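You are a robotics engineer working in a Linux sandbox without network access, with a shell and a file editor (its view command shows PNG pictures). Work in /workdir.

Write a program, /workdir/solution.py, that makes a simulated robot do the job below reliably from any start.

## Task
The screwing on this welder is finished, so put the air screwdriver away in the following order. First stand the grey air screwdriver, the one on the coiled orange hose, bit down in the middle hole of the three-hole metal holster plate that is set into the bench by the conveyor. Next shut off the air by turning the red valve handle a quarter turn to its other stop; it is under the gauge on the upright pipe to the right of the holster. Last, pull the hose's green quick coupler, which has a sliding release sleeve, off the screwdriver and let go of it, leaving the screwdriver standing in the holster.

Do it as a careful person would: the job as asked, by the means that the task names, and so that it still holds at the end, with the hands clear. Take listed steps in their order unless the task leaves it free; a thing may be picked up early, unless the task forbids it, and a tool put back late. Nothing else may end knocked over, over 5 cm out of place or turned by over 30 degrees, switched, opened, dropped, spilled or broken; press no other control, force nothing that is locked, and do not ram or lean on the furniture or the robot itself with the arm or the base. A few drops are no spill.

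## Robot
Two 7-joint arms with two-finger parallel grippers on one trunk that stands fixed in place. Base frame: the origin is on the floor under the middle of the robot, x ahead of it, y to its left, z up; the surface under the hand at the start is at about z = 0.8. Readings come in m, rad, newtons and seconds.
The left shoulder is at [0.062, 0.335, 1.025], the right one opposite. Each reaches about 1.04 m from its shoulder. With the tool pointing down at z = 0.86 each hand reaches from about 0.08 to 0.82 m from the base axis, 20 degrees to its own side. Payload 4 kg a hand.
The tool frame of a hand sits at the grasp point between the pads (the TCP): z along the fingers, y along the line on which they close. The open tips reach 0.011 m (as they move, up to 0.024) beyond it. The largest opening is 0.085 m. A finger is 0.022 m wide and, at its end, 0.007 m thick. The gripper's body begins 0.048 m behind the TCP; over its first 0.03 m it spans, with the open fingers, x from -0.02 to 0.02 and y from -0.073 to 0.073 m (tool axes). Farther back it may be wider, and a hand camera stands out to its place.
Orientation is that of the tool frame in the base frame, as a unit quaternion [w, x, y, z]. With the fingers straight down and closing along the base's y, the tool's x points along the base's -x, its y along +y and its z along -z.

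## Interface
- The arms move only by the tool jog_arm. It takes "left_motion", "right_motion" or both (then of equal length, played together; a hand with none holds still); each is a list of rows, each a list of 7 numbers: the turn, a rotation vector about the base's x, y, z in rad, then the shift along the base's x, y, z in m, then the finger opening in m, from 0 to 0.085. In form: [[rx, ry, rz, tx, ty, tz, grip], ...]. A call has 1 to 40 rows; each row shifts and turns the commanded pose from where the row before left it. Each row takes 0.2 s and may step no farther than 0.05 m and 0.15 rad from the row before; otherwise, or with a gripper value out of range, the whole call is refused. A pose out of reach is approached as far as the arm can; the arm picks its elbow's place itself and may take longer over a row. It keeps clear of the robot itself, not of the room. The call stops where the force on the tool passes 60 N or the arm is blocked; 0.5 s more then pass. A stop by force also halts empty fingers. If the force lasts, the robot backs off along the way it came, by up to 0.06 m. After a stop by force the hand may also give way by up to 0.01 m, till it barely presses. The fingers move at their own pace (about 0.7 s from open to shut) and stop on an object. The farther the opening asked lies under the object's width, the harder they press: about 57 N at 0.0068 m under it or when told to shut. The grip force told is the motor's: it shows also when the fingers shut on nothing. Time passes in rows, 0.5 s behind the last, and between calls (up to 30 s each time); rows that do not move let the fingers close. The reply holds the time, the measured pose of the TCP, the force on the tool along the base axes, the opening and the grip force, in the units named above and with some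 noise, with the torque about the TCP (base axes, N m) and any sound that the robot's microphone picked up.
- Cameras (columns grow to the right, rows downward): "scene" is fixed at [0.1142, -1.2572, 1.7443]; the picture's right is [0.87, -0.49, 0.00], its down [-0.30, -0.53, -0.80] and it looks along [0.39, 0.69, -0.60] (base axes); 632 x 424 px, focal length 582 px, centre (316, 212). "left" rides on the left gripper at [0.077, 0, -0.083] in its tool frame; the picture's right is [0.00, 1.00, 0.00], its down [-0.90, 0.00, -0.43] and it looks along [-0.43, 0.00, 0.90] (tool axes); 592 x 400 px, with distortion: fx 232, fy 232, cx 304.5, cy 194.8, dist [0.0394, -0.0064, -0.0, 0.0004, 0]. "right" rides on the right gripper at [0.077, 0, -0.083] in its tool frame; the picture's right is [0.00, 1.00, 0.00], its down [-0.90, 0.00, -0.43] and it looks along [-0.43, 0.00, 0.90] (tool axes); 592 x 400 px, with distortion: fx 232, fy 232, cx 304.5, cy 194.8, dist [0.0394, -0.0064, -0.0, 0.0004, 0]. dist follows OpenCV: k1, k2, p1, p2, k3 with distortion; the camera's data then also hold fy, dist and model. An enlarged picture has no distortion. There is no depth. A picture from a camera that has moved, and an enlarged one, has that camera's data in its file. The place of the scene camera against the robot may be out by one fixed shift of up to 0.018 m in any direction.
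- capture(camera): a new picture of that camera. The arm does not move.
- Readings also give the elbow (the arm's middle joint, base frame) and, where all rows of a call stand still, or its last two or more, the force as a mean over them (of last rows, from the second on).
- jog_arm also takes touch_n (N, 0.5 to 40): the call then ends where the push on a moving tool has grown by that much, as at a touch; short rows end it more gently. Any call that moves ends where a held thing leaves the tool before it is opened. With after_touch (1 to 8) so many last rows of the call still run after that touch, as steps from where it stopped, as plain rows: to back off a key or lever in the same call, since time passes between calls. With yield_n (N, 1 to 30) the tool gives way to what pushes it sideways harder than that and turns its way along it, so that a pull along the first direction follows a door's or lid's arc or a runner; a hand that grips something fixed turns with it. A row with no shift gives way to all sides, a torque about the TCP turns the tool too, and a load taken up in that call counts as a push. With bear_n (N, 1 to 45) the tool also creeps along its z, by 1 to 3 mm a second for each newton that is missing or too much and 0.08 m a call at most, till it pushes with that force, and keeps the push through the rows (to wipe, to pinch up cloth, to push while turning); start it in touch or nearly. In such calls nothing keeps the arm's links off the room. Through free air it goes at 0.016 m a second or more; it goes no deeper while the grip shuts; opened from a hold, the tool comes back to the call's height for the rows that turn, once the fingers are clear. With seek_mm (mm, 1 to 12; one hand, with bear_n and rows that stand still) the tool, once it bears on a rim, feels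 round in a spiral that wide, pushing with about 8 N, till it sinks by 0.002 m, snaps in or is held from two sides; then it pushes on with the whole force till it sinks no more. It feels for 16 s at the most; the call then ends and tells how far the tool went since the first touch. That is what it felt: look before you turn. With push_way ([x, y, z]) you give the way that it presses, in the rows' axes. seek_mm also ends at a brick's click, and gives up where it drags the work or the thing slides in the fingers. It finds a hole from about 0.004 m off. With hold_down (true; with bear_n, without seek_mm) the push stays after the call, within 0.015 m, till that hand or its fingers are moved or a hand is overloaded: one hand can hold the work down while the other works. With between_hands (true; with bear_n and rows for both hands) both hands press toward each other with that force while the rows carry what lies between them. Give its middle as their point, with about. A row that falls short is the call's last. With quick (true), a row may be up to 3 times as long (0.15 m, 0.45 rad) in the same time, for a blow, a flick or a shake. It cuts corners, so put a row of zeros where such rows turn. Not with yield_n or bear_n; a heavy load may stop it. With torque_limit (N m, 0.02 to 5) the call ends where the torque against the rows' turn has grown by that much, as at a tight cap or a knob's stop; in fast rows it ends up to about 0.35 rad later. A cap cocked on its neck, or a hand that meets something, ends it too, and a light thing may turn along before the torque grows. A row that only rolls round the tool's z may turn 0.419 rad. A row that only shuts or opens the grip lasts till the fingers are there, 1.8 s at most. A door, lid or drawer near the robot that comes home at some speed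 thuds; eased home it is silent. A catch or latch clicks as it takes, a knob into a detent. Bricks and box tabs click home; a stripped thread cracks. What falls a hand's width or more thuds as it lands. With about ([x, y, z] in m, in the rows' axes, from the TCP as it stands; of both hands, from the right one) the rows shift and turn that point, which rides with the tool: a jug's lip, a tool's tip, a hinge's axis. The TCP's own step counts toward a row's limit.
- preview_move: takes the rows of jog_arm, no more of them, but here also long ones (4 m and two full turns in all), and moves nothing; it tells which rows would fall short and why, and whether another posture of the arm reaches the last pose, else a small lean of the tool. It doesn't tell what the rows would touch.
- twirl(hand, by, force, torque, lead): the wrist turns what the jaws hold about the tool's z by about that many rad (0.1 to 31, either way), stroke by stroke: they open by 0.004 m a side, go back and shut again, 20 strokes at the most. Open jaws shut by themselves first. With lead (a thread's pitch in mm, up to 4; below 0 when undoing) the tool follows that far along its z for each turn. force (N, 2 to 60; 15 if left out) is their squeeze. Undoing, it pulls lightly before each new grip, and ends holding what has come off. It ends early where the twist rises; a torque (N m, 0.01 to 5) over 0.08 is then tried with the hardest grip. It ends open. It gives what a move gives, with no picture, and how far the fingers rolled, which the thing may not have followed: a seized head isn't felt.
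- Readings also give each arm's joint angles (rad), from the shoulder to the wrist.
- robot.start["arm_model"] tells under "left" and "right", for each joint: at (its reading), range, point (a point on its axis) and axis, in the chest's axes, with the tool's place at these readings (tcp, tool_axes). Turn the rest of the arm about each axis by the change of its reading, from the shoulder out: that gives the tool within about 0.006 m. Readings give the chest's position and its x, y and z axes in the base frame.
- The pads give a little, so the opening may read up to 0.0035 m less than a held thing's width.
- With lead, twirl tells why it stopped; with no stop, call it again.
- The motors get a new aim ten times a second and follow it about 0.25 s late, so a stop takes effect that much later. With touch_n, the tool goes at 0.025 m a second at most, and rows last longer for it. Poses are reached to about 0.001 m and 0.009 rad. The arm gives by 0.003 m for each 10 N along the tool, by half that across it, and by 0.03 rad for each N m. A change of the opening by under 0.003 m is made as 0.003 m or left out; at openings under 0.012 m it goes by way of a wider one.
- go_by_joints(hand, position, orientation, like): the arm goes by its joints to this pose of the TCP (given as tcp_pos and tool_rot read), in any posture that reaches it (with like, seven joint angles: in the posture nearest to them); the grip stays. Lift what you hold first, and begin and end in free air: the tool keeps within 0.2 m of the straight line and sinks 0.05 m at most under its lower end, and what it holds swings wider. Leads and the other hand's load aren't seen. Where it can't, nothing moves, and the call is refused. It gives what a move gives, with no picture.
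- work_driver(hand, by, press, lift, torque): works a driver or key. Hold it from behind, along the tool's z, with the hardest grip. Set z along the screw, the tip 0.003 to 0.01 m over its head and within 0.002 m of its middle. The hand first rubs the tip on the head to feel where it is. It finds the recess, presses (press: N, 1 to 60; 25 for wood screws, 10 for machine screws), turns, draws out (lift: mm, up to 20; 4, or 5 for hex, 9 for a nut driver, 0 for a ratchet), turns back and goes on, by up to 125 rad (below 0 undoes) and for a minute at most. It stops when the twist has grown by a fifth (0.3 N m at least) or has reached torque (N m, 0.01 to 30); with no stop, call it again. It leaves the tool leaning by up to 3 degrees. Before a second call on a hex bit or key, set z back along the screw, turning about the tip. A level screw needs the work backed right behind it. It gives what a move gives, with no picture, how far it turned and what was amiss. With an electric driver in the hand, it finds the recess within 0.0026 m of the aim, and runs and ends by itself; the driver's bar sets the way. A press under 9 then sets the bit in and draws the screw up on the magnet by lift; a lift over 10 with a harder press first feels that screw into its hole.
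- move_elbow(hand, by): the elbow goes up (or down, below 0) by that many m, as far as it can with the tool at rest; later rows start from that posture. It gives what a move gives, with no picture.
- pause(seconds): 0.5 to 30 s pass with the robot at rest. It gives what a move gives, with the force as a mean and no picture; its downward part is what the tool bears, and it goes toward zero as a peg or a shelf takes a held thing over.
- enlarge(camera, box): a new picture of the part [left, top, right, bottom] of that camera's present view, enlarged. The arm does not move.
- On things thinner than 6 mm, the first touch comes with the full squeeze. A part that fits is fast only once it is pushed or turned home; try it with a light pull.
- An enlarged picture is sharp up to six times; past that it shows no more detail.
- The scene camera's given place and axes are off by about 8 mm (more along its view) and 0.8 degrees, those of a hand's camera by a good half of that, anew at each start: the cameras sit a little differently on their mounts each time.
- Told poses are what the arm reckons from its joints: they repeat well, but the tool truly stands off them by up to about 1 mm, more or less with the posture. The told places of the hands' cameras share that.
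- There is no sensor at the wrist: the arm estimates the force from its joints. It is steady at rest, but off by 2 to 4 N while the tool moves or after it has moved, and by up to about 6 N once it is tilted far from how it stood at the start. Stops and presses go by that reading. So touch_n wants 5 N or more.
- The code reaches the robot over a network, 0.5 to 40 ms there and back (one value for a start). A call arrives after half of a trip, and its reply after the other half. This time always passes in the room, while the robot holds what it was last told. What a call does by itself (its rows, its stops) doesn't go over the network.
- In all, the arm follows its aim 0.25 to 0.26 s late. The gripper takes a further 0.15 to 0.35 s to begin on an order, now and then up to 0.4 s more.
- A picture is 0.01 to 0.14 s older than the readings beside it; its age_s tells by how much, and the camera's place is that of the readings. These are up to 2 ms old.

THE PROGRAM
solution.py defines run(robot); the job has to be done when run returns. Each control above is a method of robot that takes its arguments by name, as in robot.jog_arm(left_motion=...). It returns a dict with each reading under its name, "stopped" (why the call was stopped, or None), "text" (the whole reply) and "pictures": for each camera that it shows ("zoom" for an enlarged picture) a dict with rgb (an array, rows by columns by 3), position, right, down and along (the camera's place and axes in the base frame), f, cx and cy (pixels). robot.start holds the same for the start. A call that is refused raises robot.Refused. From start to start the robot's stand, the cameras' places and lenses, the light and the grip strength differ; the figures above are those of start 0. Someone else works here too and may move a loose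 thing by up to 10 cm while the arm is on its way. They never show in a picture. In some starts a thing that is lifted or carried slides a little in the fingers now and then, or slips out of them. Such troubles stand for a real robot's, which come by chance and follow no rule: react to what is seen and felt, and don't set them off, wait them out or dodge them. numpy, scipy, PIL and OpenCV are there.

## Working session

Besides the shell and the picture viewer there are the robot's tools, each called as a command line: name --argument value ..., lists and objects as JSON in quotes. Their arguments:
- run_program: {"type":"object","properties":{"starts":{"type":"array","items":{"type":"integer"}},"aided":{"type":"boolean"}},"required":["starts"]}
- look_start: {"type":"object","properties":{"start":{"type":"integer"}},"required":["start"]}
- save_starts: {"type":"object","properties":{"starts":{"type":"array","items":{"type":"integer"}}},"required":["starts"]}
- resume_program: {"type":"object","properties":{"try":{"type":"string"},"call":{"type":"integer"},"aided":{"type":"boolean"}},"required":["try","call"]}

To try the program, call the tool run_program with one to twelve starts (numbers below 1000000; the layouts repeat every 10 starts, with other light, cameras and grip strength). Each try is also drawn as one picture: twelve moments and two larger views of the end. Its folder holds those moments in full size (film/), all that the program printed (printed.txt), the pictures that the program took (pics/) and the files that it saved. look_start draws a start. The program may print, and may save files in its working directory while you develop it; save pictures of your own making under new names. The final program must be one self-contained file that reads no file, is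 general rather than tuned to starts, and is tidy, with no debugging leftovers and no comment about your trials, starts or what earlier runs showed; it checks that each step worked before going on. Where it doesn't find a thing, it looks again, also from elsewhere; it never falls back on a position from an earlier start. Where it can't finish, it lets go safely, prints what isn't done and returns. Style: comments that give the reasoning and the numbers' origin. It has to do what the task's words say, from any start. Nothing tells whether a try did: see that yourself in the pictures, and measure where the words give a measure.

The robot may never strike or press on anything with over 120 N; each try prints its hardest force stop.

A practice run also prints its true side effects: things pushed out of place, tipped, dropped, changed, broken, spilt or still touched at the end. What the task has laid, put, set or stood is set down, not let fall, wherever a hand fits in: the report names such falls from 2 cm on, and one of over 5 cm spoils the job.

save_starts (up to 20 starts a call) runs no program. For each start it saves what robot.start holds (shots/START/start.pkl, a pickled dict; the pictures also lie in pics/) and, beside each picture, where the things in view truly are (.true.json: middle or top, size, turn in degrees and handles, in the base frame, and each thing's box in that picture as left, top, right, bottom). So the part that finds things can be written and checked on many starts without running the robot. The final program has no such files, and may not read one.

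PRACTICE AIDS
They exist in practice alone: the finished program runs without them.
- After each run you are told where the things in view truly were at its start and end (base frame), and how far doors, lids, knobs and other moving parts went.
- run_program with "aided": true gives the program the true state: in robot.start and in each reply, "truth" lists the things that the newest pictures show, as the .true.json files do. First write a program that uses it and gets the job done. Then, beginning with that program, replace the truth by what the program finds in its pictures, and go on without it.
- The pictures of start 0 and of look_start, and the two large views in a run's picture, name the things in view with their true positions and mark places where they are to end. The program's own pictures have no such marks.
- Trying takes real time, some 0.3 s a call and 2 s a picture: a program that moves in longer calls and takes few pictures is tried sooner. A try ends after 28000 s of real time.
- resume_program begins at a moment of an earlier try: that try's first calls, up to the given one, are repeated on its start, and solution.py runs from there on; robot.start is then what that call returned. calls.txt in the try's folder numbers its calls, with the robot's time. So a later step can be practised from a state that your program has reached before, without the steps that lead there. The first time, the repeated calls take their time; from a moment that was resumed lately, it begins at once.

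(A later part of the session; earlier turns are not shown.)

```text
truly, at the start (base frame, m): air screwdriver middle [0.74, -0.081, 0.819], turned 23.0 degrees; red air valve middle [0.586, -0.603, 0.94], turned to 90.0 degrees (shut 0.0, open 90.0); green quick coupler middle [0.788, -0.18, 0.818], turned 23.0 degrees; first spare panel arc force wire connector middle [0.278, -0.535, 1.054], turned -136.0 degrees; first spare panel lamp wire connector middle [0.26, -0.488, 1.009], turned -117.0 degrees; first spare panel lamp twisted wires middle [0.257, -0.522, 1.002]; first spare panel arc force twisted wires middle [0.265, -0.549, 1.018]; first spare panel meter twisted wires middle [0.29, -0.61, 1.044]; first spare panel current twisted wires middle [0.231, -0.566, 1.015]; bare chassis fan rotor middle [0.434, -0.526, 0.923], turned to -0.0 degrees (shut 0.0, open 360.0); first spare panel current wire connector middle [0.227, -0.602, 1.022], turned -109.0 degrees; first spare panel arc force knob middle [0.264, -0.582, 0.96], turned to 0.0 degrees (shut -135.0, open 135.0); first spare panel meter wire connector middle [0.367, -0.687, 1.06], turned 164.0 degrees; first spare panel current knob middle [0.197, -0.582, 0.96], turned to 0.0 degrees (shut -135.0, open 135.0); brass nut middle [0.54, 0.43, 0.807], turned -80.0 degrees; bare chassis breaker toggle middle [0.435, -0.501, 0.838], turned to -25.0 degrees (shut -25.0, open 25.0)
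truly, at the end (base frame, m): air screwdriver middle [0.622, -0.396, 0.835], turned 112.0 degrees; driver holster top [0.62, -0.395, 0.755], turned -90.0 degrees; red air valve middle [0.586, -0.65, 0.987], turned to -0.0 degrees (shut 0.0, open 90.0); green quick coupler middle [0.767, -0.13, 0.813], turned -19.0 degrees; first spare panel arc force wire connector middle [0.278, -0.535, 1.054], turned -136.0 degrees; first spare panel lamp wire connector middle [0.26, -0.488, 1.009], turned -117.0 degrees; first spare panel lamp twisted wires middle [0.257, -0.522, 1.002]; first spare panel arc force twisted wires middle [0.265, -0.549, 1.018]; first spare panel meter twisted wires middle [0.29, -0.61, 1.044]; bare chassis fan rotor middle [0.434, -0.526, 0.923], turned to -0.0 degrees (shut 0.0, open 360.0); first spare panel current twisted wires middle [0.231, -0.566, 1.015]; gauge needle middle [0.588, -0.654, 1.092], turned to -0.0 degrees (shut 0.0, open 163.0); first spare panel current wire connector middle [0.227, -0.602, 1.022], turned -109.0 degrees; first spare panel meter wire connector middle [0.367, -0.687, 1.06], turned 164.0 degrees; first spare panel arc force knob middle [0.264, -0.582, 0.96], turned to 0.0 degrees (shut -135.0, open 135.0); driver direction switch middle [0.616, -0.37, 0.89], turned to 0.0 degrees (shut 0.0, open 90.0)
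truly, parts that move: red air valve turns from 0 (shut) to 90 (open) degrees: 90 at the start, -0 to 90 on the way, -0 at the end; bare chassis fan rotor turns from 0 (shut) to 360 (open) degrees: -0 at the start, -0 to -0 on the way, -0 at the end; first spare panel arc force knob turns from -135 (shut) to 135 (open) degrees: 0 at the start, 0 to 0 on the way, 0 at the end; first spare panel current knob turns from -135 (shut) to 135 (open) degrees: 0 at the start, 0 to 0 on the way, 0 at the end; bare chassis breaker toggle turns from -25 (shut) to 25 (open) degrees: -25 at the start, -25 to -25 on the way, -25 at the end; gauge needle turns from 0 (shut) to 163 (open) degrees: 162 at the start, -0 to 162 on the way, -0 at the end; right pallet stop turns from 0 (shut) to 175 (open) degrees: -0 at the start, -0 to -0 on the way, -0 at the end; driver direction switch turns from 0 (shut) to 90 (open) degrees: 0 at the start, 0 to 0 on the way, 0 at the end

start 108: the program ran to its end; ended at 206 s after 94 calls; force stops 0; side effects: none; picture: runs/021_start108/film.png
truly, at the start (base frame, m): air screwdriver middle [0.74, -0.131, 0.819], turned 23.0 degrees; red air valve middle [0.586, -0.653, 0.94], turned to 90.0 degrees (shut 0.0, open 90.0); green quick coupler middle [0.787, -0.23, 0.818], turned 23.0 degrees; first spare panel arc force wire connector middle [0.277, -0.585, 1.054], turned -136.0 degrees; first spare panel lamp wire connector middle [0.26, -0.538, 1.009], turned -117.0 degrees; first spare panel arc force twisted wires middle [0.265, -0.6, 1.018]; first spare panel lamp twisted wires middle [0.257, -0.572, 1.002]; first spare panel meter twisted wires middle [0.29, -0.66, 1.044]; first spare panel current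 twisted wires middle [0.231, -0.616, 1.015]; first spare panel current wire connector middle [0.227, -0.652, 1.022], turned -109.0 degrees; first spare panel meter wire connector middle [0.367, -0.737, 1.06], turned 164.0 degrees; bare chassis fan rotor middle [0.434, -0.576, 0.923], turned to -0.0 degrees (shut 0.0, open 360.0); first spare panel arc force knob middle [0.264, -0.632, 0.96], turned to 0.0 degrees (shut -135.0, open 135.0); first spare panel current knob middle [0.197, -0.632, 0.96], turned to 0.0 degrees (shut -135.0, open 135.0); front panel middle [0.23, -0.612, 0.905], turned -90.0 degrees; bare chassis breaker toggle middle [0.435, -0.551, 0.838], turned to -25.0 degrees (shut -25.0, open 25.0)
truly, at the end (base frame, m): air screwdriver middle [0.622, -0.449, 0.835], turned 124.0 degrees; driver holster top [0.62, -0.445, 0.755], turned -90.0 degrees; red air valve middle [0.586, -0.7, 0.987], turned to 0.0 degrees (shut 0.0, open 90.0); green quick coupler middle [0.769, -0.192, 0.813], turned -15.0 degrees; first spare panel arc force wire connector middle [0.277, -0.585, 1.054], turned -136.0 degrees; first spare panel lamp wire connector middle [0.26, -0.538, 1.009], turned -117.0 degrees; first spare panel lamp twisted wires middle [0.257, -0.572, 1.002]; first spare panel arc force twisted wires middle [0.265, -0.6, 1.018]; bare chassis fan rotor middle [0.434, -0.576, 0.923], turned to -0.0 degrees (shut 0.0, open 360.0); first spare panel meter twisted wires middle [0.29, -0.66, 1.044]; first spare panel current twisted wires middle [0.231, -0.616, 1.015]; brass nut middle [0.54, 0.38, 0.807], turned -80.0 degrees; hex bolt middle [0.56, 0.375, 0.808], turned -74.0 degrees; hex bolt middle [0.545, 0.395, 0.808], turned -109.0 degrees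; driver direction switch middle [0.61, -0.424, 0.89], turned to 0.0 degrees (shut 0.0, open 90.0); red bolt tray middle [0.569, 0.388, 0.811], turned -91.0 degrees
truly, parts that move: red air valve turns from 0 (shut) to 90 (open) degrees: 90 at the start, -0 to 90 on the way, 0 at the end; bare chassis fan rotor turns from 0 (shut) to 360 (open) degrees: -0 at the start, -0 to -0 on the way, -0 at the end; first spare panel arc force knob turns from -135 (shut) to 135 (open) degrees: 0 at the start, 0 to 0 on the way, 0 at the end; first spare panel current knob turns from -135 (shut) to 135 (open) degrees: 0 at the start, 0 to 0 on the way, 0 at the end; bare chassis breaker toggle turns from -25 (shut) to 25 (open) degrees: -25 at the start, -25 to -25 on the way, -25 at the end; gauge needle turns from 0 (shut) to 163 (open) degrees: 162 at the start, -0 to 162 on the way, 0 at the end; right pallet stop turns from 0 (shut) to 175 (open) degrees: -0 at the start, -0 to -0 on the way, -0 at the end; coupler sleeve slides from 0 (shut) to 4 (open) mm: -0 at the start, -0 to 4 on the way, -0 at the end

start 109: the program ran to its end; ended at 194 s after 94 calls; force stops 0; side effects: none; picture: runs/021_start109/film.png
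truly, at the start (base frame, m): air screwdriver middle [0.74, -0.081, 0.819], turned 23.0 degrees; driver holster top [0.62, -0.395, 0.755], turned -90.0 degrees; red air valve middle [0.586, -0.603, 0.94], turned to 90.0 degrees (shut 0.0, open 90.0); green quick coupler middle [0.787, -0.18, 0.818], turned 23.0 degrees; first spare panel arc force wire connector middle [0.277, -0.535, 1.054], turned -136.0 degrees; first spare panel lamp wire connector middle [0.26, -0.488, 1.009], turned -117.0 degrees; first spare panel lamp twisted wires middle [0.257, -0.522, 1.002]; first spare panel arc force twisted wires middle [0.265, -0.55, 1.018]; first spare panel current twisted wires middle [0.231, -0.566, 1.015]; first spare panel meter twisted wires middle [0.29, -0.61, 1.044]; first spare panel current wire connector middle [0.227, -0.602, 1.022], turned -109.0 degrees; first spare panel arc force knob middle [0.264, -0.582, 0.96], turned to 0.0 degrees (shut -135.0, open 135.0); first spare panel meter wire connector middle [0.367, -0.687, 1.06], turned 164.0 degrees; bare chassis fan rotor middle [0.434, -0.526, 0.923], turned to -0.0 degrees (shut 0.0, open 360.0); front panel middle [0.23, -0.562, 0.905], turned -90.0 degrees; current wire connector middle [0.819, -0.064, 1.022], turned -105.0 degrees
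truly, at the end (base frame, m): air screwdriver middle [0.621, -0.397, 0.835], turned 119.0 degrees; driver holster top [0.62, -0.395, 0.755], turned -90.0 degrees; red air valve middle [0.586, -0.65, 0.987], turned to -0.0 degrees (shut 0.0, open 90.0); green quick coupler middle [0.764, -0.135, 0.813], turned -16.0 degrees; first spare panel lamp wire connector middle [0.26, -0.488, 1.009], turned -117.0 degrees; first spare panel lamp twisted wires middle [0.257, -0.522, 1.002]; first spare panel meter twisted wires middle [0.29, -0.61, 1.044]; bare chassis fan rotor middle [0.434, -0.526, 0.923], turned to -0.0 degrees (shut 0.0, open 360.0); gauge needle middle [0.587, -0.654, 1.092], turned to -0.0 degrees (shut 0.0, open 163.0); first spare panel meter wire connector middle [0.367, -0.687, 1.06], turned 164.0 degrees; driver direction switch middle [0.612, -0.372, 0.89], turned to 0.0 degrees (shut 0.0, open 90.0); first spare panel arc force knob middle [0.264, -0.582, 0.96], turned to 0.0 degrees (shut -135.0, open 135.0); sleeved lead connector middle [0.612, 0.289, 0.803], turned 163.0 degrees; hex bolt middle [0.56, 0.425, 0.808], turned -74.0 degrees; spade terminal middle [0.607, 0.363, 0.803], turned 135.0 degrees; brass nut middle [0.54, 0.43, 0.807], turned -80.0 degrees
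truly, parts that move: red air valve turns from 0 (shut) to 90 (open) degrees: 90 at the start, -0 to 90 on the way, -0 at the end; first spare panel arc force knob turns from -135 (shut) to 135 (open) degrees: 0 at the start, 0 to 0 on the way, 0 at the end; bare chassis fan rotor turns from 0 (shut) to 360 (open) degrees: -0 at the start, -0 to -0 on the way, -0 at the end; gauge needle turns from 0 (shut) to 163 (open) degrees: 162 at the start, -0 to 162 on the way, -0 at the end; fan rotor turns from 0 (shut) to 360 (open) degrees: -0 at the start, -0 to -0 on the way, -0 at the end; bare chassis breaker toggle turns from -25 (shut) to 25 (open) degrees: -25 at the start, -25 to -25 on the way, -25 at the end; right pallet stop turns from 0 (shut) to 175 (open) degrees: -0 at the start, -0 to -0 on the way, -0 at the end; driver direction switch turns from 0 (shut) to 90 (open) degrees: 0 at the start, 0 to 0 on the way, 0 at the end

start 110: the program ran to its end; ended at 191 s after 90 calls; force stops 0; side effects: none; picture: runs/021_start110/film.png
truly, at the start (base frame, m): air screwdriver middle [0.74, -0.181, 0.819], turned 23.0 degrees; red air valve middle [0.586, -0.703, 0.94], turned to 90.0 degrees (shut 0.0, open 90.0); green quick coupler middle [0.787, -0.28, 0.818], turned 23.0 degrees; first spare panel lamp twisted wires middle [0.257, -0.622, 1.002]; first spare panel arc force twisted wires middle [0.265, -0.65, 1.018]; bare chassis fan rotor middle [0.434, -0.626, 0.923], turned to -0.0 degrees (shut 0.0, open 360.0); first spare panel meter twisted wires middle [0.29, -0.71, 1.044]; bare chassis breaker toggle middle [0.435, -0.601, 0.838], turned to -25.0 degrees (shut -25.0, open 25.0); bare chassis middle [0.428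, -0.76, 0.91], turned -90.0 degrees; front panel middle [0.23, -0.662, 0.905], turned -90.0 degrees; current knob middle [0.787, -0.146, 0.96], turned to 0.0 degrees (shut -135.0, open 135.0); current twisted wires middle [0.82, -0.128, 1.015]; current wire connector middle [0.819, -0.164, 1.022], turned -105.0 degrees; connector housing middle [0.578, -0.32, 0.808], turned -25.0 degrees; driver bit middle [0.694, -0.064, 0.818], slid to 0.0 (shut 0.0, open 0.003); lamp wire connector middle [0.845, -0.048, 1.009], turned -113.0 degrees
truly, at the end (base frame, m): air screwdriver middle [0.621, -0.497, 0.835], turned 100.0 degrees; driver holster top [0.62, -0.495, 0.755], turned -90.0 degrees; red air valve middle [0.586, -0.75, 0.987], turned to 0.0 degrees (shut 0.0, open 90.0); green quick coupler middle [0.767, -0.234, 0.813], turned -18.0 degrees; brass nut middle [0.54, 0.33, 0.807], turned -80.0 degrees; hex bolt middle [0.545, 0.345, 0.808], turned -109.0 degrees; hex bolt middle [0.56, 0.325, 0.808], turned -74.0 degrees; red bolt tray middle [0.569, 0.338, 0.811], turned -91.0 degrees; hex bolt middle [0.58, 0.346, 0.808], turned 155.0 degrees; brass nut middle [0.569, 0.353, 0.807], turned 172.0 degrees; hex bolt middle [0.595, 0.335, 0.808], turned 149.0 degrees; first spare panel lamp twisted wires middle [0.257, -0.622, 1.002]; first spare panel arc force twisted wires middle [0.265, -0.65, 1.018]; spade terminal middle [0.607, 0.263, 0.803], turned 135.0 degrees; driver direction switch middle [0.621, -0.47, 0.89], turned to 0.0 degrees (shut 0.0, open 90.0); bare chassis fan rotor middle [0.434, -0.626, 0.923], turned to -0.0 degrees (shut 0.0, open 360.0)
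truly, parts that move: red air valve turns from 0 (shut) to 90 (open) degrees: 90 at the start, -0 to 90 on the way, 0 at the end; bare chassis fan rotor turns from 0 (shut) to 360 (open) degrees: -0 at the start, -0 to -0 on the way, -0 at the end; bare chassis breaker toggle turns from -25 (shut) to 25 (open) degrees: -25 at the start, -25 to -25 on the way, -25 at the end; current knob turns from -135 (shut) to 135 (open) degrees: 0 at the start, 0 to 0 on the way, 0 at the end; driver bit slides from 0 (shut) to 3 (open) mm: 0 at the start, 0 to 0 on the way, -0 at the end; fan rotor turns from 0 (shut) to 360 (open) degrees: -0 at the start, -0 to -0 on the way, -0 at the end; right pallet stop turns from 0 (shut) to 175 (open) degrees: -0 at the start, -0 to -0 on the way, -0 at the end; coupler sleeve slides from 0 (shut) to 4 (open) mm: -0 at the start, -0 to 4 on the way, -0 at the end

start 111: the program ran to its end; ended at 193 s after 96 calls; force stops 0; side effects: none; picture: runs/021_start111/film.png
truly, at the start (base frame, m): air screwdriver middle [0.74, -0.081, 0.819], turned 23.0 degrees; red air valve middle [0.586, -0.603, 0.94], turned to 90.0 degrees (shut 0.0, open 90.0); green quick coupler middle [0.788, -0.18, 0.818], turned 23.0 degrees; first spare panel arc force wire connector middle [0.278, -0.535, 1.054], turned -136.0 degrees; first spare panel lamp wire connector middle [0.26, -0.488, 1.009], turned -117.0 degrees; first spare panel arc force twisted wires middle [0.265, -0.549, 1.018]; first spare panel lamp twisted wires middle [0.257, -0.522, 1.002]; first spare panel meter twisted wires middle [0.29, -0.61, 1.044]; first spare panel current twisted wires middle [0.231, -0.566, 1.015]; first spare panel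 current wire connector middle [0.227, -0.602, 1.022], turned -109.0 degrees; bare chassis fan rotor middle [0.434, -0.526, 0.923], turned to -0.0 degrees (shut 0.0, open 360.0); first spare panel meter wire connector middle [0.367, -0.687, 1.06], turned 164.0 degrees; first spare panel arc force knob middle [0.264, -0.582, 0.96], turned to 0.0 degrees (shut -135.0, open 135.0); first spare panel current knob middle [0.197, -0.582, 0.96], turned to 0.0 degrees (shut -135.0, open 135.0); connector housing middle [0.578, -0.186, 0.808], turned -56.0 degrees; connector housing middle [0.578, -0.22, 0.808], turned -25.0 degrees
truly, at the end (base frame, m): air screwdriver middle [0.619, -0.395, 0.835], turned 96.0 degrees; red air valve middle [0.586, -0.65, 0.987], turned to -0.0 degrees (shut 0.0, open 90.0); green quick coupler middle [0.766, -0.138, 0.813], turned -16.0 degrees; first spare panel arc force wire connector middle [0.278, -0.535, 1.054], turned -136.0 degrees; first spare panel lamp twisted wires middle [0.257, -0.522, 1.002]; first spare panel arc force twisted wires middle [0.265, -0.549, 1.018]; first spare panel meter twisted wires middle [0.29, -0.61, 1.044]; bare chassis fan rotor middle [0.434, -0.526, 0.923], turned to -0.0 degrees (shut 0.0, open 360.0); first spare panel current twisted wires middle [0.231, -0.566, 1.015]; gauge needle middle [0.588, -0.654, 1.092], turned to -0.0 degrees (shut 0.0, open 163.0); first spare panel meter wire connector middle [0.367, -0.687, 1.06], turned 164.0 degrees; first spare panel arc force knob middle [0.264, -0.582, 0.96], turned to 0.0 degrees (shut -135.0, open 135.0); driver direction switch middle [0.62, -0.368, 0.89], turned to 0.0 degrees (shut 0.0, open 90.0); sleeved lead connector middle [0.612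, 0.289, 0.803], turned 163.0 degrees; hex bolt middle [0.56, 0.425, 0.808], turned -74.0 degrees; brass nut middle [0.54, 0.43, 0.807], turned -80.0 degrees
truly, parts that move: red air valve turns from 0 (shut) to 90 (open) degrees: 90 at the start, -0 to 90 on the way, -0 at the end; bare chassis fan rotor turns from 0 (shut) to 360 (open) degrees: -0 at the start, -0 to -0 on the way, -0 at the end; first spare panel arc force knob turns from -135 (shut) to 135 (open) degrees: 0 at the start, 0 to 0 on the way, 0 at the end; first spare panel current knob turns from -135 (shut) to 135 (open) degrees: 0 at the start, 0 to 0 on the way, 0 at the end; bare chassis breaker toggle turns from -25 (shut) to 25 (open) degrees: -25 at the start, -25 to -25 on the way, -25 at the end; gauge needle turns from 0 (shut) to 163 (open) degrees: 162 at the start, -0 to 162 on the way, -0 at the end; right pallet stop turns from 0 (shut) to 175 (open) degrees: -0 at the start, -0 to -0 on the way, -0 at the end; driver direction switch turns from 0 (shut) to 90 (open) degrees: 0 at the start, 0 to 0 on the way, 0 at the end

start 112: the program ran to its end; ended at 194 s after 95 calls; force stops 0; side effects: none; picture: runs/021_start112/film.png
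truly, at the start (base frame, m): air screwdriver middle [0.74, -0.131, 0.819], turned 23.0 degrees; driver holster top [0.62, -0.445, 0.755], turned -90.0 degrees; red air valve middle [0.586, -0.653, 0.94], turned to 90.0 degrees (shut 0.0, open 90.0); green quick coupler middle [0.787, -0.23, 0.818], turned 23.0 degrees; first spare panel arc force wire connector middle [0.277, -0.585, 1.054], turned -136.0 degrees; first spare panel lamp wire connector middle [0.26, -0.538, 1.009], turned -117.0 degrees; first spare panel lamp twisted wires middle [0.257, -0.572, 1.002]; first spare panel arc force twisted wires middle [0.265, -0.6, 1.018]; first spare panel current twisted wires middle [0.231, -0.616, 1.015]; first spare panel meter twisted wires middle [0.29, -0.66, 1.044]; first spare panel current wire connector middle [0.227, -0.652, 1.022], turned -109.0 degrees; brass nut middle [0.54, 0.38, 0.807], turned -80.0 degrees; hex bolt middle [0.545, 0.395, 0.808], turned -109.0 degrees; hex bolt middle [0.56, 0.375, 0.808], turned -74.0 degrees; brass nut middle [0.569, 0.403, 0.807], turned 172.0 degrees; red bolt tray middle [0.569, 0.388, 0.811], turned -91.0 degrees
truly, at the end (base frame, m): air screwdriver middle [0.62, -0.447, 0.835], turned 94.0 degrees; driver holster top [0.62, -0.445, 0.755], turned -90.0 degrees; red air valve middle [0.586, -0.7, 0.987], turned to -0.0 degrees (shut 0.0, open 90.0); green quick coupler middle [0.765, -0.186, 0.813], turned -16.0 degrees; first spare panel arc force wire connector middle [0.277, -0.585, 1.054], turned -136.0 degrees; first spare panel lamp wire connector middle [0.26, -0.538, 1.009], turned -117.0 degrees; first spare panel lamp twisted wires middle [0.257, -0.572, 1.002]; first spare panel arc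 force twisted wires middle [0.265, -0.6, 1.018]; bare chassis fan rotor middle [0.434, -0.576, 0.923], turned to -0.0 degrees (shut 0.0, open 360.0); first spare panel meter twisted wires middle [0.29, -0.66, 1.044]; brass nut middle [0.54, 0.38, 0.807], turned -80.0 degrees; hex bolt middle [0.56, 0.375, 0.808], turned -74.0 degrees; hex bolt middle [0.545, 0.395, 0.808], turned -109.0 degrees; first spare panel current twisted wires middle [0.231, -0.616, 1.015]; red bolt tray middle [0.569, 0.388, 0.811], turned -91.0 degrees; hex bolt middle [0.58, 0.396, 0.808], turned 155.0 degrees
truly, parts that move: red air valve turns from 0 (shut) to 90 (open) degrees: 90 at the start, -0 to 90 on the way, -0 at the end; first spare panel arc force knob turns from -135 (shut) to 135 (open) degrees: 0 at the start, 0 to 0 on the way, 0 at the end; bare chassis fan rotor turns from 0 (shut) to 360 (open) degrees: -0 at the start, -0 to -0 on the way, -0 at the end; bare chassis breaker toggle turns from -25 (shut) to 25 (open) degrees: -25 at the start, -25 to -25 on the way, -25 at the end; right pallet stop turns from 0 (shut) to 175 (open) degrees: -0 at the start, -0 to -0 on the way, -0 at the end; coupler sleeve slides from 0 (shut) to 4 (open) mm: -0 at the start, -0 to 4 on the way, -0 at the end; driver direction switch turns from 0 (shut) to 90 (open) degrees: 0 at the start, 0 to 0 on the way, 0 at the end; current knob turns from -135 (shut) to 135 (open) degrees: 0 at the start, 0 to 0 on the way, 0 at the end
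```

```bash
cd /workdir; ls; ls runs | tail -20; wc -l main.py solution.py; for d in runs/021*; do echo $d; grep -E "^Done|Not done|isn't|not " $d/printed.txt | head; done
```

```text
dev
main.py
pics
runs
shots
solution.py
start0
017_start8
018_start10
018_start17
018_start3
018_start8
019_start17
019_start8
020_start19
021_start101
021_start102
021_start103
021_start104
021_start105
021_start106
021_start107
021_start108
021_start109
021_start110
021_start111
021_start112
  857 main.py
  893 solution.py
 1750 total
runs/021_start101
Done: finding the holster and the valve.
Done: standing the screwdriver in the holster.
Done: shutting off the air.
Done: pulling off the coupler.
runs/021_start102
Done: finding the holster and the valve.
Done: standing the screwdriver in the holster.
Done: shutting off the air.
Done: pulling off the coupler.
runs/021_start103
Done: finding the holster and the valve.
Done: standing the screwdriver in the holster.
Done: shutting off the air.
Done: pulling off the coupler.
runs/021_start104
Done: finding the holster and the valve.
Done: standing the screwdriver in the holster.
Done: shutting off the air.
Done: pulling off the coupler.
runs/021_start105
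Done: finding the holster and the valve.
Done: standing the screwdriver in the holster.
Done: shutting off the air.
Done: pulling off the coupler.
runs/021_start106
Done: finding the holster and the valve.
Done: standing the screwdriver in the holster.
Done: shutting off the air.
Done: pulling off the coupler.
runs/021_start107
Done: finding the holster and the valve.
Done: standing the screwdriver in the holster.
Done: shutting off the air.
Done: pulling off the coupler.
runs/021_start108
Done: finding the holster and the valve.
Done: standing the screwdriver in the holster.
Done: shutting off the air.
Done: pulling off the coupler.
runs/021_start109
Done: finding the holster and the valve.
Done: standing the screwdriver in the holster.
Done: shutting off the air.
Done: pulling off the coupler.
runs/021_start110
Done: finding the holster and the valve.
Done: standing the screwdriver in the holster.
Done: shutting off the air.
Done: pulling off the coupler.
runs/021_start111
Done: finding the holster and the valve.
Done: standing the screwdriver in the holster.
Done: shutting off the air.
Done: pulling off the coupler.
runs/021_start112
Done: finding the holster and the valve.
Done: standing the screwdriver in the holster.
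Done: shutting off the air.
Done: pulling off the coupler.
```

```bash
cd /workdir; sed -n 1,440p main.py
```

```text
"""Put the air screwdriver away: holster it, shut the air valve, pull off the coupler.

The right hand does the work and all the looking. The left hand only holds the
screwdriver down while the coupler is pulled, since the pull is several times the
screwdriver's weight. Lengths are in m, angles in degrees, places in the base frame.
The sizes of the things were measured in enlarged pictures of them.
"""
import itertools

import cv2
import numpy as np
from scipy.optimize import least_squares
from scipy.spatial.transform import Rotation

UP = np.array([0.0, 0.0, 1.0])

# ---- The robot, from its description and its arm model.
BENCH = 0.80
OPEN = 0.085
RIGHT_SHOULDER = np.array([0.062, -0.335, 1.025])
WRIST_REACH = 0.728     # upper arm and forearm are 0.735 together; the elbow stays bent
HAND_LENGTH = 0.31      # from the wrist to the TCP
CAMERA = np.array([0.077, 0.0, -0.083])     # in the tool frame
PINCH = 0.012           # a thing is held this far beyond the TCP, 0.009 short of the tips

# ---- The screwdriver, along its axis from the middle of the green sleeve to the bit.
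GRIP_AT = 0.074         # on the plain body: near the balance, clear of the direction switch
SHOULDER = 0.126        # the body ends here and rests on the holster plate
NECK_END = 0.162        # the neck is 0.027 wide, in a hole of 0.031
TIP = 0.247
BODY_RADIUS = 0.018
# Its outline: stretches (from, to, radius) of boot, sleeve, body, neck, nose and bit,
# and rings (place, radius) where one material meets the next.
STRETCHES = [(-0.032, -0.019, 0.0115), (-0.012, 0.012, 0.0128), (0.025, 0.124, 0.0178),
             (0.133, 0.158, 0.0136), (0.177, 0.190, 0.0083), (0.197, 0.235, 0.0025)]
RINGS = [(-0.052, 0.006), (-0.0135, 0.0115), (0.0135, 0.012), (0.126, 0.0178),
         (0.160, 0.013), (0.192, 0.008)]
SIDES = np.array([(s, r) for a, b, r in STRETCHES
                  for s in np.linspace(a, b, int((b - a) / 0.006) + 2)])
# Grip readings that mean "held": the true widths, less what the pads give.
BODY_WIDTH = (0.032, 0.039)
SLEEVE_WIDTH = (0.022, 0.0275)
LEVER_WIDTH = (0.004, 0.012)

# ---- The holster.
HOLE_SPAN = 0.095       # between the middles of the outer holes
# The right hand's azimuth and dip there: its body stays off the bench, and its wrist
# clear of both the welder and the spare parts.
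AT_HOLSTER = (-70, 20)

# ---- The valve's lever, as radii from its pivot. The red part spans 0.026 to 0.096.
RED_MIDDLE = 0.061
LEVER_GRIP = 0.080

# Hue from, hue to, least saturation, least value; wide enough for a colour cast.
COLOURS = {'green': (120, 175, 0.30, 0.12), 'orange': (12, 38, 0.36, 0.55),
           'red': (-15, 10, 0.50, 0.30), 'brass': (33, 58, 0.50, 0.25)}

# Where the right hand searches from (place, azimuth, dip), well above the work.
LOOKOUTS = [((0.42, -0.35, 1.22), 0, 55), ((0.50, -0.20, 1.22), 10, 60),
            ((0.45, -0.45, 1.22), -30, 55), ((0.62, -0.30, 1.20), -10, 55),
            ((0.45, -0.30, 1.22), 0, 85)]


class Unfinished(Exception):
    """A step could not be done; the text says why."""


# ======================================================================== geometry

def unit(v):
    return np.asarray(v, float) / np.linalg.norm(v)


def level(v):
    """The horizontal direction of v."""
    return unit([v[0], v[1], 0.0])


def azimuth(v):
    return np.degrees(np.arctan2(v[1], v[0]))


def turned(axis, degrees):
    return Rotation.from_rotvec(unit(axis) * np.radians(degrees)).as_matrix()


def aim(az, dip):
    """The tool pointing to this azimuth and this far below level, its camera on top."""
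    az, dip = np.radians([az, dip])
    z = np.array([np.cos(az) * np.cos(dip), np.sin(az) * np.cos(dip), -np.sin(dip)])
    y = np.array([np.sin(az), -np.cos(az), 0.0])
    return np.column_stack([np.cross(y, z), y, z])


def pinching(point, rot, back=0.0):
    """The pose that has this point between the pads, or that much short of it."""
    return point - (PINCH + back) * rot[:, 2], rot


def reaches(point, rot):
    wrist = point - (PINCH + HAND_LENGTH) * rot[:, 2]
    return np.linalg.norm(wrist - RIGHT_SHOULDER) < WRIST_REACH


def from_above(point, axis, slant=AT_HOLSTER[1]):
    """How to take a thing that rests along axis: tool orientation, and the way inward.

    The hand slants toward the hose, as a rule by the dip it is to have at the holster.
    It also leans toward the robot, away from the welder, and more where reach needs it.
    """
    # The fingers close level and across it; if it stands, as they do at the holster.
    y = np.cross(UP, axis) + 0.2 * aim(*AT_HOLSTER)[:, 1]
    y = unit(y - (y @ axis) * axis)
    side = np.sign(y @ (RIGHT_SHOULDER - point))
    slanted = turned(y, -slant) @ np.column_stack([-axis, y, np.cross(y, axis)])
    choices = [turned(axis, -side * lean) @ slanted for lean in range(8, 29, 4)]
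    return next((rot for rot in choices if reaches(point, rot)), choices[-1]), side * level(y)


def held_axis(rot):
    """Where the bit points, for a screwdriver that was taken with the usual slant."""
    return rot @ aim(*AT_HOLSTER).T @ -UP


# ========================================================================== seeing

class View:
    """A picture and its camera, corrected by the mount's error (shift, then turn)."""

    def __init__(self, picture, mount):
        self.rgb = picture['rgb']
        self.told_pos = np.array(picture['position'], float)
        self.told_rot = np.column_stack([picture[k] for k in ('right', 'down', 'along')])
        self.f = picture['f']
        self.lens = np.array([[self.f, 0, picture['cx']],
                              [0, picture.get('fy', self.f), picture['cy']], [0, 0, 1.0]])
        self.dist = np.array(picture.get('dist', np.zeros(5)), float)
        self.correct(mount)

        rgb = self.rgb.astype(np.float32) / 255
        hue, sat, val = cv2.split(cv2.cvtColor(rgb, cv2.COLOR_RGB2HSV))
        self.mask = {name: (((hue - lo) % 360 < hi - lo) & (sat > s) & (val > v)).astype(np.uint8)
                     for name, (lo, hi, s, v) in COLOURS.items()}
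        self.green, self.orange = (cv2.GaussianBlur(self.mask[name].astype(np.float32), (0, 0), 0.8)
                                   for name in ('green', 'orange'))
        # Colour counts double against brightness, which shadows change too.
        self.lab = cv2.GaussianBlur(cv2.cvtColor(rgb, cv2.COLOR_RGB2Lab) * np.float32([1, 2, 2]),
                                    (0, 0), 0.8)

    def correct(self, mount):
        self.pos = self.told_pos + self.told_rot @ mount[:3]
        self.rot = self.told_rot @ Rotation.from_rotvec(mount[3:]).as_matrix()

    def pixels(self, points):
        d = (points - self.pos) @ self.rot
        xy = d[..., :2] / np.maximum(d[..., 2:], 1e-3)
        r2 = np.minimum((xy ** 2).sum(-1, keepdims=True), 4)
        xy = xy * (1 + self.dist[0] * r2 + self.dist[1] * r2 ** 2)
        return xy * self.lens.diagonal()[:2] + self.lens[:2, 2]

    def rays(self, pixels):
        xy = cv2.undistortPoints(np.array(pixels, float).reshape(-1, 1, 2), self.lens, self.dist)
        d = np.column_stack([xy[:, 0], np.ones(len(xy))]) @ self.rot.T
        return d / np.linalg.norm(d, axis=1, keepdims=True)

    def on_level(self, pixels, z):
        d = self.rays(pixels)
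        return self.pos + d * ((z - self.pos[2]) / np.minimum(d[:, 2:], -1e-3))

    def scale(self, point):
        """Metres for each pixel at that point."""
        return (point - self.pos) @ self.rot[:, 2] / self.f

    def blobs(self, colour):
        """The patches of that colour, each as its pixels."""
        mask = cv2.morphologyEx(self.mask[colour], cv2.MORPH_CLOSE, np.ones((3, 3)))
        count, labels, stats, _ = cv2.connectedComponentsWithStats(mask)
        return [np.argwhere(labels == k)[:, ::-1] for k in range(1, count)
                if stats[k, cv2.CC_STAT_AREA] >= 15]


def sample(image, pixels):
    pixels = pixels.astype(np.float32)
    return cv2.remap(image, pixels[..., 0], pixels[..., 1], cv2.INTER_LINEAR,
                     borderMode=cv2.BORDER_REPLICATE)


def triangulate(sightings):
    """The point nearest to the rays (view, pixel), and by how much they miss it."""
    across = [np.eye(3) - np.outer(d, d) for d in (v.rays(px)[0] for v, px in sightings)]
    origins = [v.pos for v, _ in sightings]
    point = np.linalg.lstsq(sum(across), sum(m @ o for m, o in zip(across, origins)), rcond=None)[0]
    return point, max(np.linalg.norm(m @ (point - o)) for m, o in zip(across, origins))


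def find_holes(view):
    """The holster's holes: three dark discs, 0.031 wide, evenly in a row."""
    grey = cv2.GaussianBlur(view.rgb.mean(2).astype(np.float32), (0, 0), 0.6)
    rows = []
    for threshold in range(30, 200, 10):    # no single one suits every exposure
        contours, _ = cv2.findContours((grey < threshold).astype(np.uint8),
                                       cv2.RETR_LIST, cv2.CHAIN_APPROX_NONE)
        discs = []
        for contour in contours:
            if not 12 <= len(contour) <= 600 or cv2.contourArea(contour, oriented=True) >= 0:
                continue    # a speck, something large, or light inside
            rim = view.on_level(contour[:, 0], BENCH)
            m = cv2.moments((1000 * rim[:, :2]).astype(np.float32))
            middle = np.array([m['m10'], m['m01'], 0]) / (1000 * max(m['m00'], 1)) + BENCH * UP
            radii = np.linalg.norm(rim - middle, axis=1)
            if 0.011 < radii.mean() < 0.019 and radii.std() < 0.09 * radii.mean():
                discs.append(middle)
        rows += [(a, m, b) for a, m, b in itertools.permutations(discs, 3)
                 if a[1] < b[1] and 0.85 < np.linalg.norm(b - a) / HOLE_SPAN < 1.2
                 and np.linalg.norm((a + b) / 2 - m) < 0.003]
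    return np.median(rows, axis=0) if len(rows) >= 2 else None


def calibrate(sightings):
    """The mount's error and the holes, from sightings (view, holes) at several angles.

    The camera sits several mm off its told place, more than the holster's play. Only
    the right correction makes the rays from all sides meet in the same three points,
    and their known span settles the shift along the view.
    """
    seen = [(view, view.pixels(holes)) for view, holes in sightings]

    def errors(x):
        holes = x[6:].reshape(3, 3)
        out = [x[:3] / [0.005, 0.005, 0.012], x[3:6] / 0.008,   # the told size of the error
               [(np.linalg.norm(holes[2] - holes[0]) - HOLE_SPAN) / 0.0001]]
        for view, pixels in seen:
            view.correct(x[:6])
            out.append((view.pixels(holes) - pixels).ravel() * view.scale(holes[1]) / 0.0003)
        return np.concatenate(out)

    x = least_squares(errors, np.r_[np.zeros(6), sightings[0][1].ravel()], x_scale=0.01).x
    return x[:6], x[6:].reshape(3, 3)


def evidence(view, sleeves, axes, gap=0.001):
    """How well the picture shows the screwdriver in each of these poses, 0 to 1 each.

    outline and body: the colour steps across its whole outline, and across that of the
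    body alone, taken gap to either side. sleeve: green there, but not beside it.
    hose: orange behind the boot.
    """
    toward = view.pos - sleeves
    toward -= axes * (toward * axes).sum(1, keepdims=True)
    distance = np.linalg.norm(toward, axis=1, keepdims=True)
    front = (toward / distance)[:, None]
    side = np.cross(axes[:, None], front)

    def surface(along, radius, angle):      # angle 0 faces the camera
        along, radius, angle = (np.asarray(x, float)[..., None] for x in (along, radius, angle))
        return (sleeves[:, None] + along * axes[:, None]
                + radius * (np.cos(angle) * front + np.sin(angle) * side))

    def share(image, *where):
        return sample(image, view.pixels(surface(*where))).mean(1)

    s, r = np.tile(SIDES, (2, 1)).T
    limb = np.arccos(np.minimum(r / distance, 1)) * np.repeat([1, -1], len(SIDES))
    ring_s, ring_r = np.repeat(RINGS, 5, axis=0).T
    around = np.tile(np.linspace(-0.9, 0.9, 5), len(RINGS))
    points = np.hstack([surface(s, r, limb), surface(ring_s, ring_r, around)])
    beyond = np.hstack([surface(s, r + 1e-4, limb), surface(ring_s + 1e-4, ring_r, around)])
    pixels = view.pixels(points)
    across = view.pixels(beyond) - pixels
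    length = np.maximum(gap * view.f / np.linalg.norm(points - view.pos, axis=2), 1)
    across *= (length / (np.linalg.norm(across, axis=2) + 1e-9))[..., None]
    step = np.linalg.norm(sample(view.lab, pixels + across) - sample(view.lab, pixels - across), axis=2)
    step = step / (step + 12)       # levels off, so that no glint outweighs a whole edge

    along, angle = np.mgrid[-0.011:0.011:5j, -1:1:5j].reshape(2, -1)
    return {'outline': step.mean(1),
            'body': step[:, np.flatnonzero(r > 0.017)].mean(1),
            'sleeve': (share(view.green, along, 0.0128, angle)
                       - share(view.green, [-0.025, -0.019, 0.019, 0.03], [0.0115, 0.011, 0.0065, 0.0175], 0)),
            'hose': share(view.orange, [-0.056, -0.060, -0.064], 0.003, 0)}


def likeness(view, sleeves, axes, gap):
    e = evidence(view, sleeves, axes, gap)
    return e['outline'] + 0.3 * e['sleeve'] + 0.1 * e['hose']


def spot_driver(view):
    """The screwdriver, roughly (sleeve, axis): the best of all sleeve-sized green patches,
    each tried in every direction, lying or leaning with its neck on a hole's rim. The
    sleeve scores about 0.9, circuit boards and other green things up to 0.66."""
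    axes = np.array([aim(az, dip)[:, 2] for dip in range(0, 91, 10) for az in range(0, 360, 3)])
    heights = BENCH + np.maximum(BODY_RADIUS, -NECK_END * axes[:, 2:])
    best, found = 0.72, None
    for blob in view.blobs('green'):
        sleeves = view.on_level(blob.mean(0), heights)
        if 0.012 < np.sqrt(len(blob)) * view.scale(sleeves[0]) < 0.05:
            scores = likeness(view, sleeves, axes, 0.004)
            if scores.max() > best:
                best, found = scores.max(), (sleeves[scores.argmax()], axes[scores.argmax()])
    return found


def fit_driver(views, sleeve, axis, spread, lean, known=()):
    """Refine the screwdriver's pose (sleeve, axis), which may be off by spread and lean.

    Poses are drawn at random, and the draw is narrowed round the best tenth, coarse to
    fine. known lists (along, point, direction): that place on the axis should lie
    level with the point in that direction. It settles the depth that one view leaves
    open, and gives way where the pictures clearly say otherwise.
    """
    first = unit(np.cross(axis, np.eye(3)[np.abs(axis).argmin()]))
    sideways = np.array([first, np.cross(axis, first)])

    def poses(x):       # turned about the middle, so shift and turn are nearly independent
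        axes = axis + x[:, 3:] @ sideways
        axes /= np.linalg.norm(axes, axis=1, keepdims=True)
        return sleeve + 0.1 * (axis - axes) + x[:, :3], axes

    random = np.random.default_rng(0)
    mean, cov = np.zeros(5), np.diag(np.square([spread] * 3 + [np.radians(lean)] * 2))
    for gap in np.geomspace(0.6 * spread, 0.0007, 16):
        x = random.multivariate_normal(mean, cov, 400)
        sleeves, axes = poses(x)
        score = np.mean([likeness(view, sleeves, axes, gap) for view in views], axis=0)
        for along, point, direction in known:
            off = (sleeves + along * axes - point) @ direction
            score -= 0.04 * off ** 2 / (off ** 2 + 0.005 ** 2)
        best = x[np.argsort(-score)[:40]]
        mean, cov = best.mean(0), 0.7 * np.cov(best.T) + 0.3 * cov
    sleeves, axes = poses(mean[None])
    return sleeves[0], axes[0]


def shows_driver(view, sleeve, axis):
    """Whether the coupled screwdriver really is in that pose."""
    e = evidence(view, sleeve[None], axis[None])
    return e['sleeve'][0] > 0.4 and e['outline'][0] > 0.3


def refit_driver(views, sleeve, axis, spread, lean):
    """The pose of a screwdriver that rests about there, or None if it doesn't."""
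    heights = [(along, sleeve + along * axis, UP) for along in (0, SHOULDER)]
    found = fit_driver(views, sleeve, axis, spread, lean, heights)
    moved = np.linalg.norm(found[0] - sleeve + GRIP_AT * (found[1] - axis))
    return found if shows_driver(views[-1], *found) and moved < 4 * spread else None


def find_valve(views):
    """The level red lever beside a brass body, above the bench, seen in two of the views.

    Gives the lever's sightings (view, pixel) and the body's place.
    """
    def things(pair, colour, least, most):
        for blobs in itertools.product(*(view.blobs(colour) for view in pair)):
            sightings = [(view, blob.mean(0)) for view, blob in zip(pair, blobs)]
            point, miss = triangulate(sightings)
            sizes = [np.sqrt(len(blob)) * view.scale(point) for view, blob in zip(pair, blobs)]
            if miss < 0.006 and point[2] > BENCH + 0.06 and all(least < s < most for s in sizes):
                yield point, sightings

    # The widest pair of views comes first: it gives the best depth.
    for pair in sorted(itertools.combinations(views, 2), key=lambda p: -np.linalg.norm(p[0].pos - p[1].pos)):
        for (red, sightings), (brass, _) in itertools.product(things(pair, 'red', 0.012, 0.045),
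                                                              things(pair, 'brass', 0.02, 0.06)):
            if 0.05 < np.linalg.norm(red - brass) < 0.11 and abs(red[2] - brass[2]) < 0.025:
                return sightings, brass
    return None


# ========================================================================== moving

class Arm:
    """One arm. It keeps the commanded pose, from which the robot counts its rows: under
    a load that is not the measured pose."""

    def __init__(self, job, name, rest, posture):
        self.job, self.name, self.rest, self.posture = job, name, rest, posture
        self.grip = OPEN
        self.settle()

    def read(self, key):
        return np.array(self.job.reply[f'{self.name}_{key}'])

    def measured(self):
        w, x, y, z = self.read('tool_rot')
        return self.read('tcp_pos'), Rotation.from_quat([x, y, z, w]).as_matrix()

    def settle(self):
        self.pos, self.rot = self.measured()

    def holds(self, widths):
        return self.grip == 0 and widths[0] < self.read('grip_width') < widths[1]

    def jog(self, rows, **options):
        """Run the rows; False if they were cut short, which resets the commanded pose."""
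        for i in range(0, len(rows), 40):
            motion = [[*map(float, row), float(self.grip)] for row in rows[i:i + 40]]
            reply = self.job.reply = self.job.robot.jog_arm(**{f'{self.name}_motion': motion}, **options)
            if reply['stopped'] or 'out of reach' in reply['text']:
                self.settle()
                return False
        return True

    def through(self, *poses, grip=None, step=0.04, turn=0.12, **options):
        """Go straight from pose to pose, by at most step (m) and turn (rad) a row."""
        if grip is not None:
            self.grip = grip
        rows = []
        for pos, rot in poses:
            shift = pos - self.pos
            spin = Rotation.from_matrix(rot @ self.rot.T).as_rotvec()
            n = int(max(np.linalg.norm(shift) / step, np.linalg.norm(spin) / turn)) + 1
            rows += [np.r_[spin, shift] / n] * n
            self.pos, self.rot = np.array(pos, float), rot
        return self.jog(rows, **options)

    def shift(self, by, **options):
        return self.through((self.pos + by, self.rot), **options)

        self.grip = opening
        self.jog([np.zeros(6)] * 2)

    def by_joints(self, pos, rot, like):
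        """Go to a pose in free air in a chosen posture. Long jogs let the wrist drift to
        its limits, so each step begins with this."""
        x, y, z, w = map(float, Rotation.from_matrix(rot).as_quat())
        try:
            self.job.reply = self.job.robot.go_by_joints(
                hand=self.name, position=list(map(float, pos)), orientation=[w, x, y, z], like=like)
            self.settle()
        except self.job.robot.Refused:
            self.through((pos, rot))

    def go_to_rest(self):
        """Rise above the work, then go over to the resting pose."""
        pos, rot = self.rest
        above = np.r_[(self.pos[:2] + pos[:2]) / 2, max(pos[2], self.pos[2])]
```

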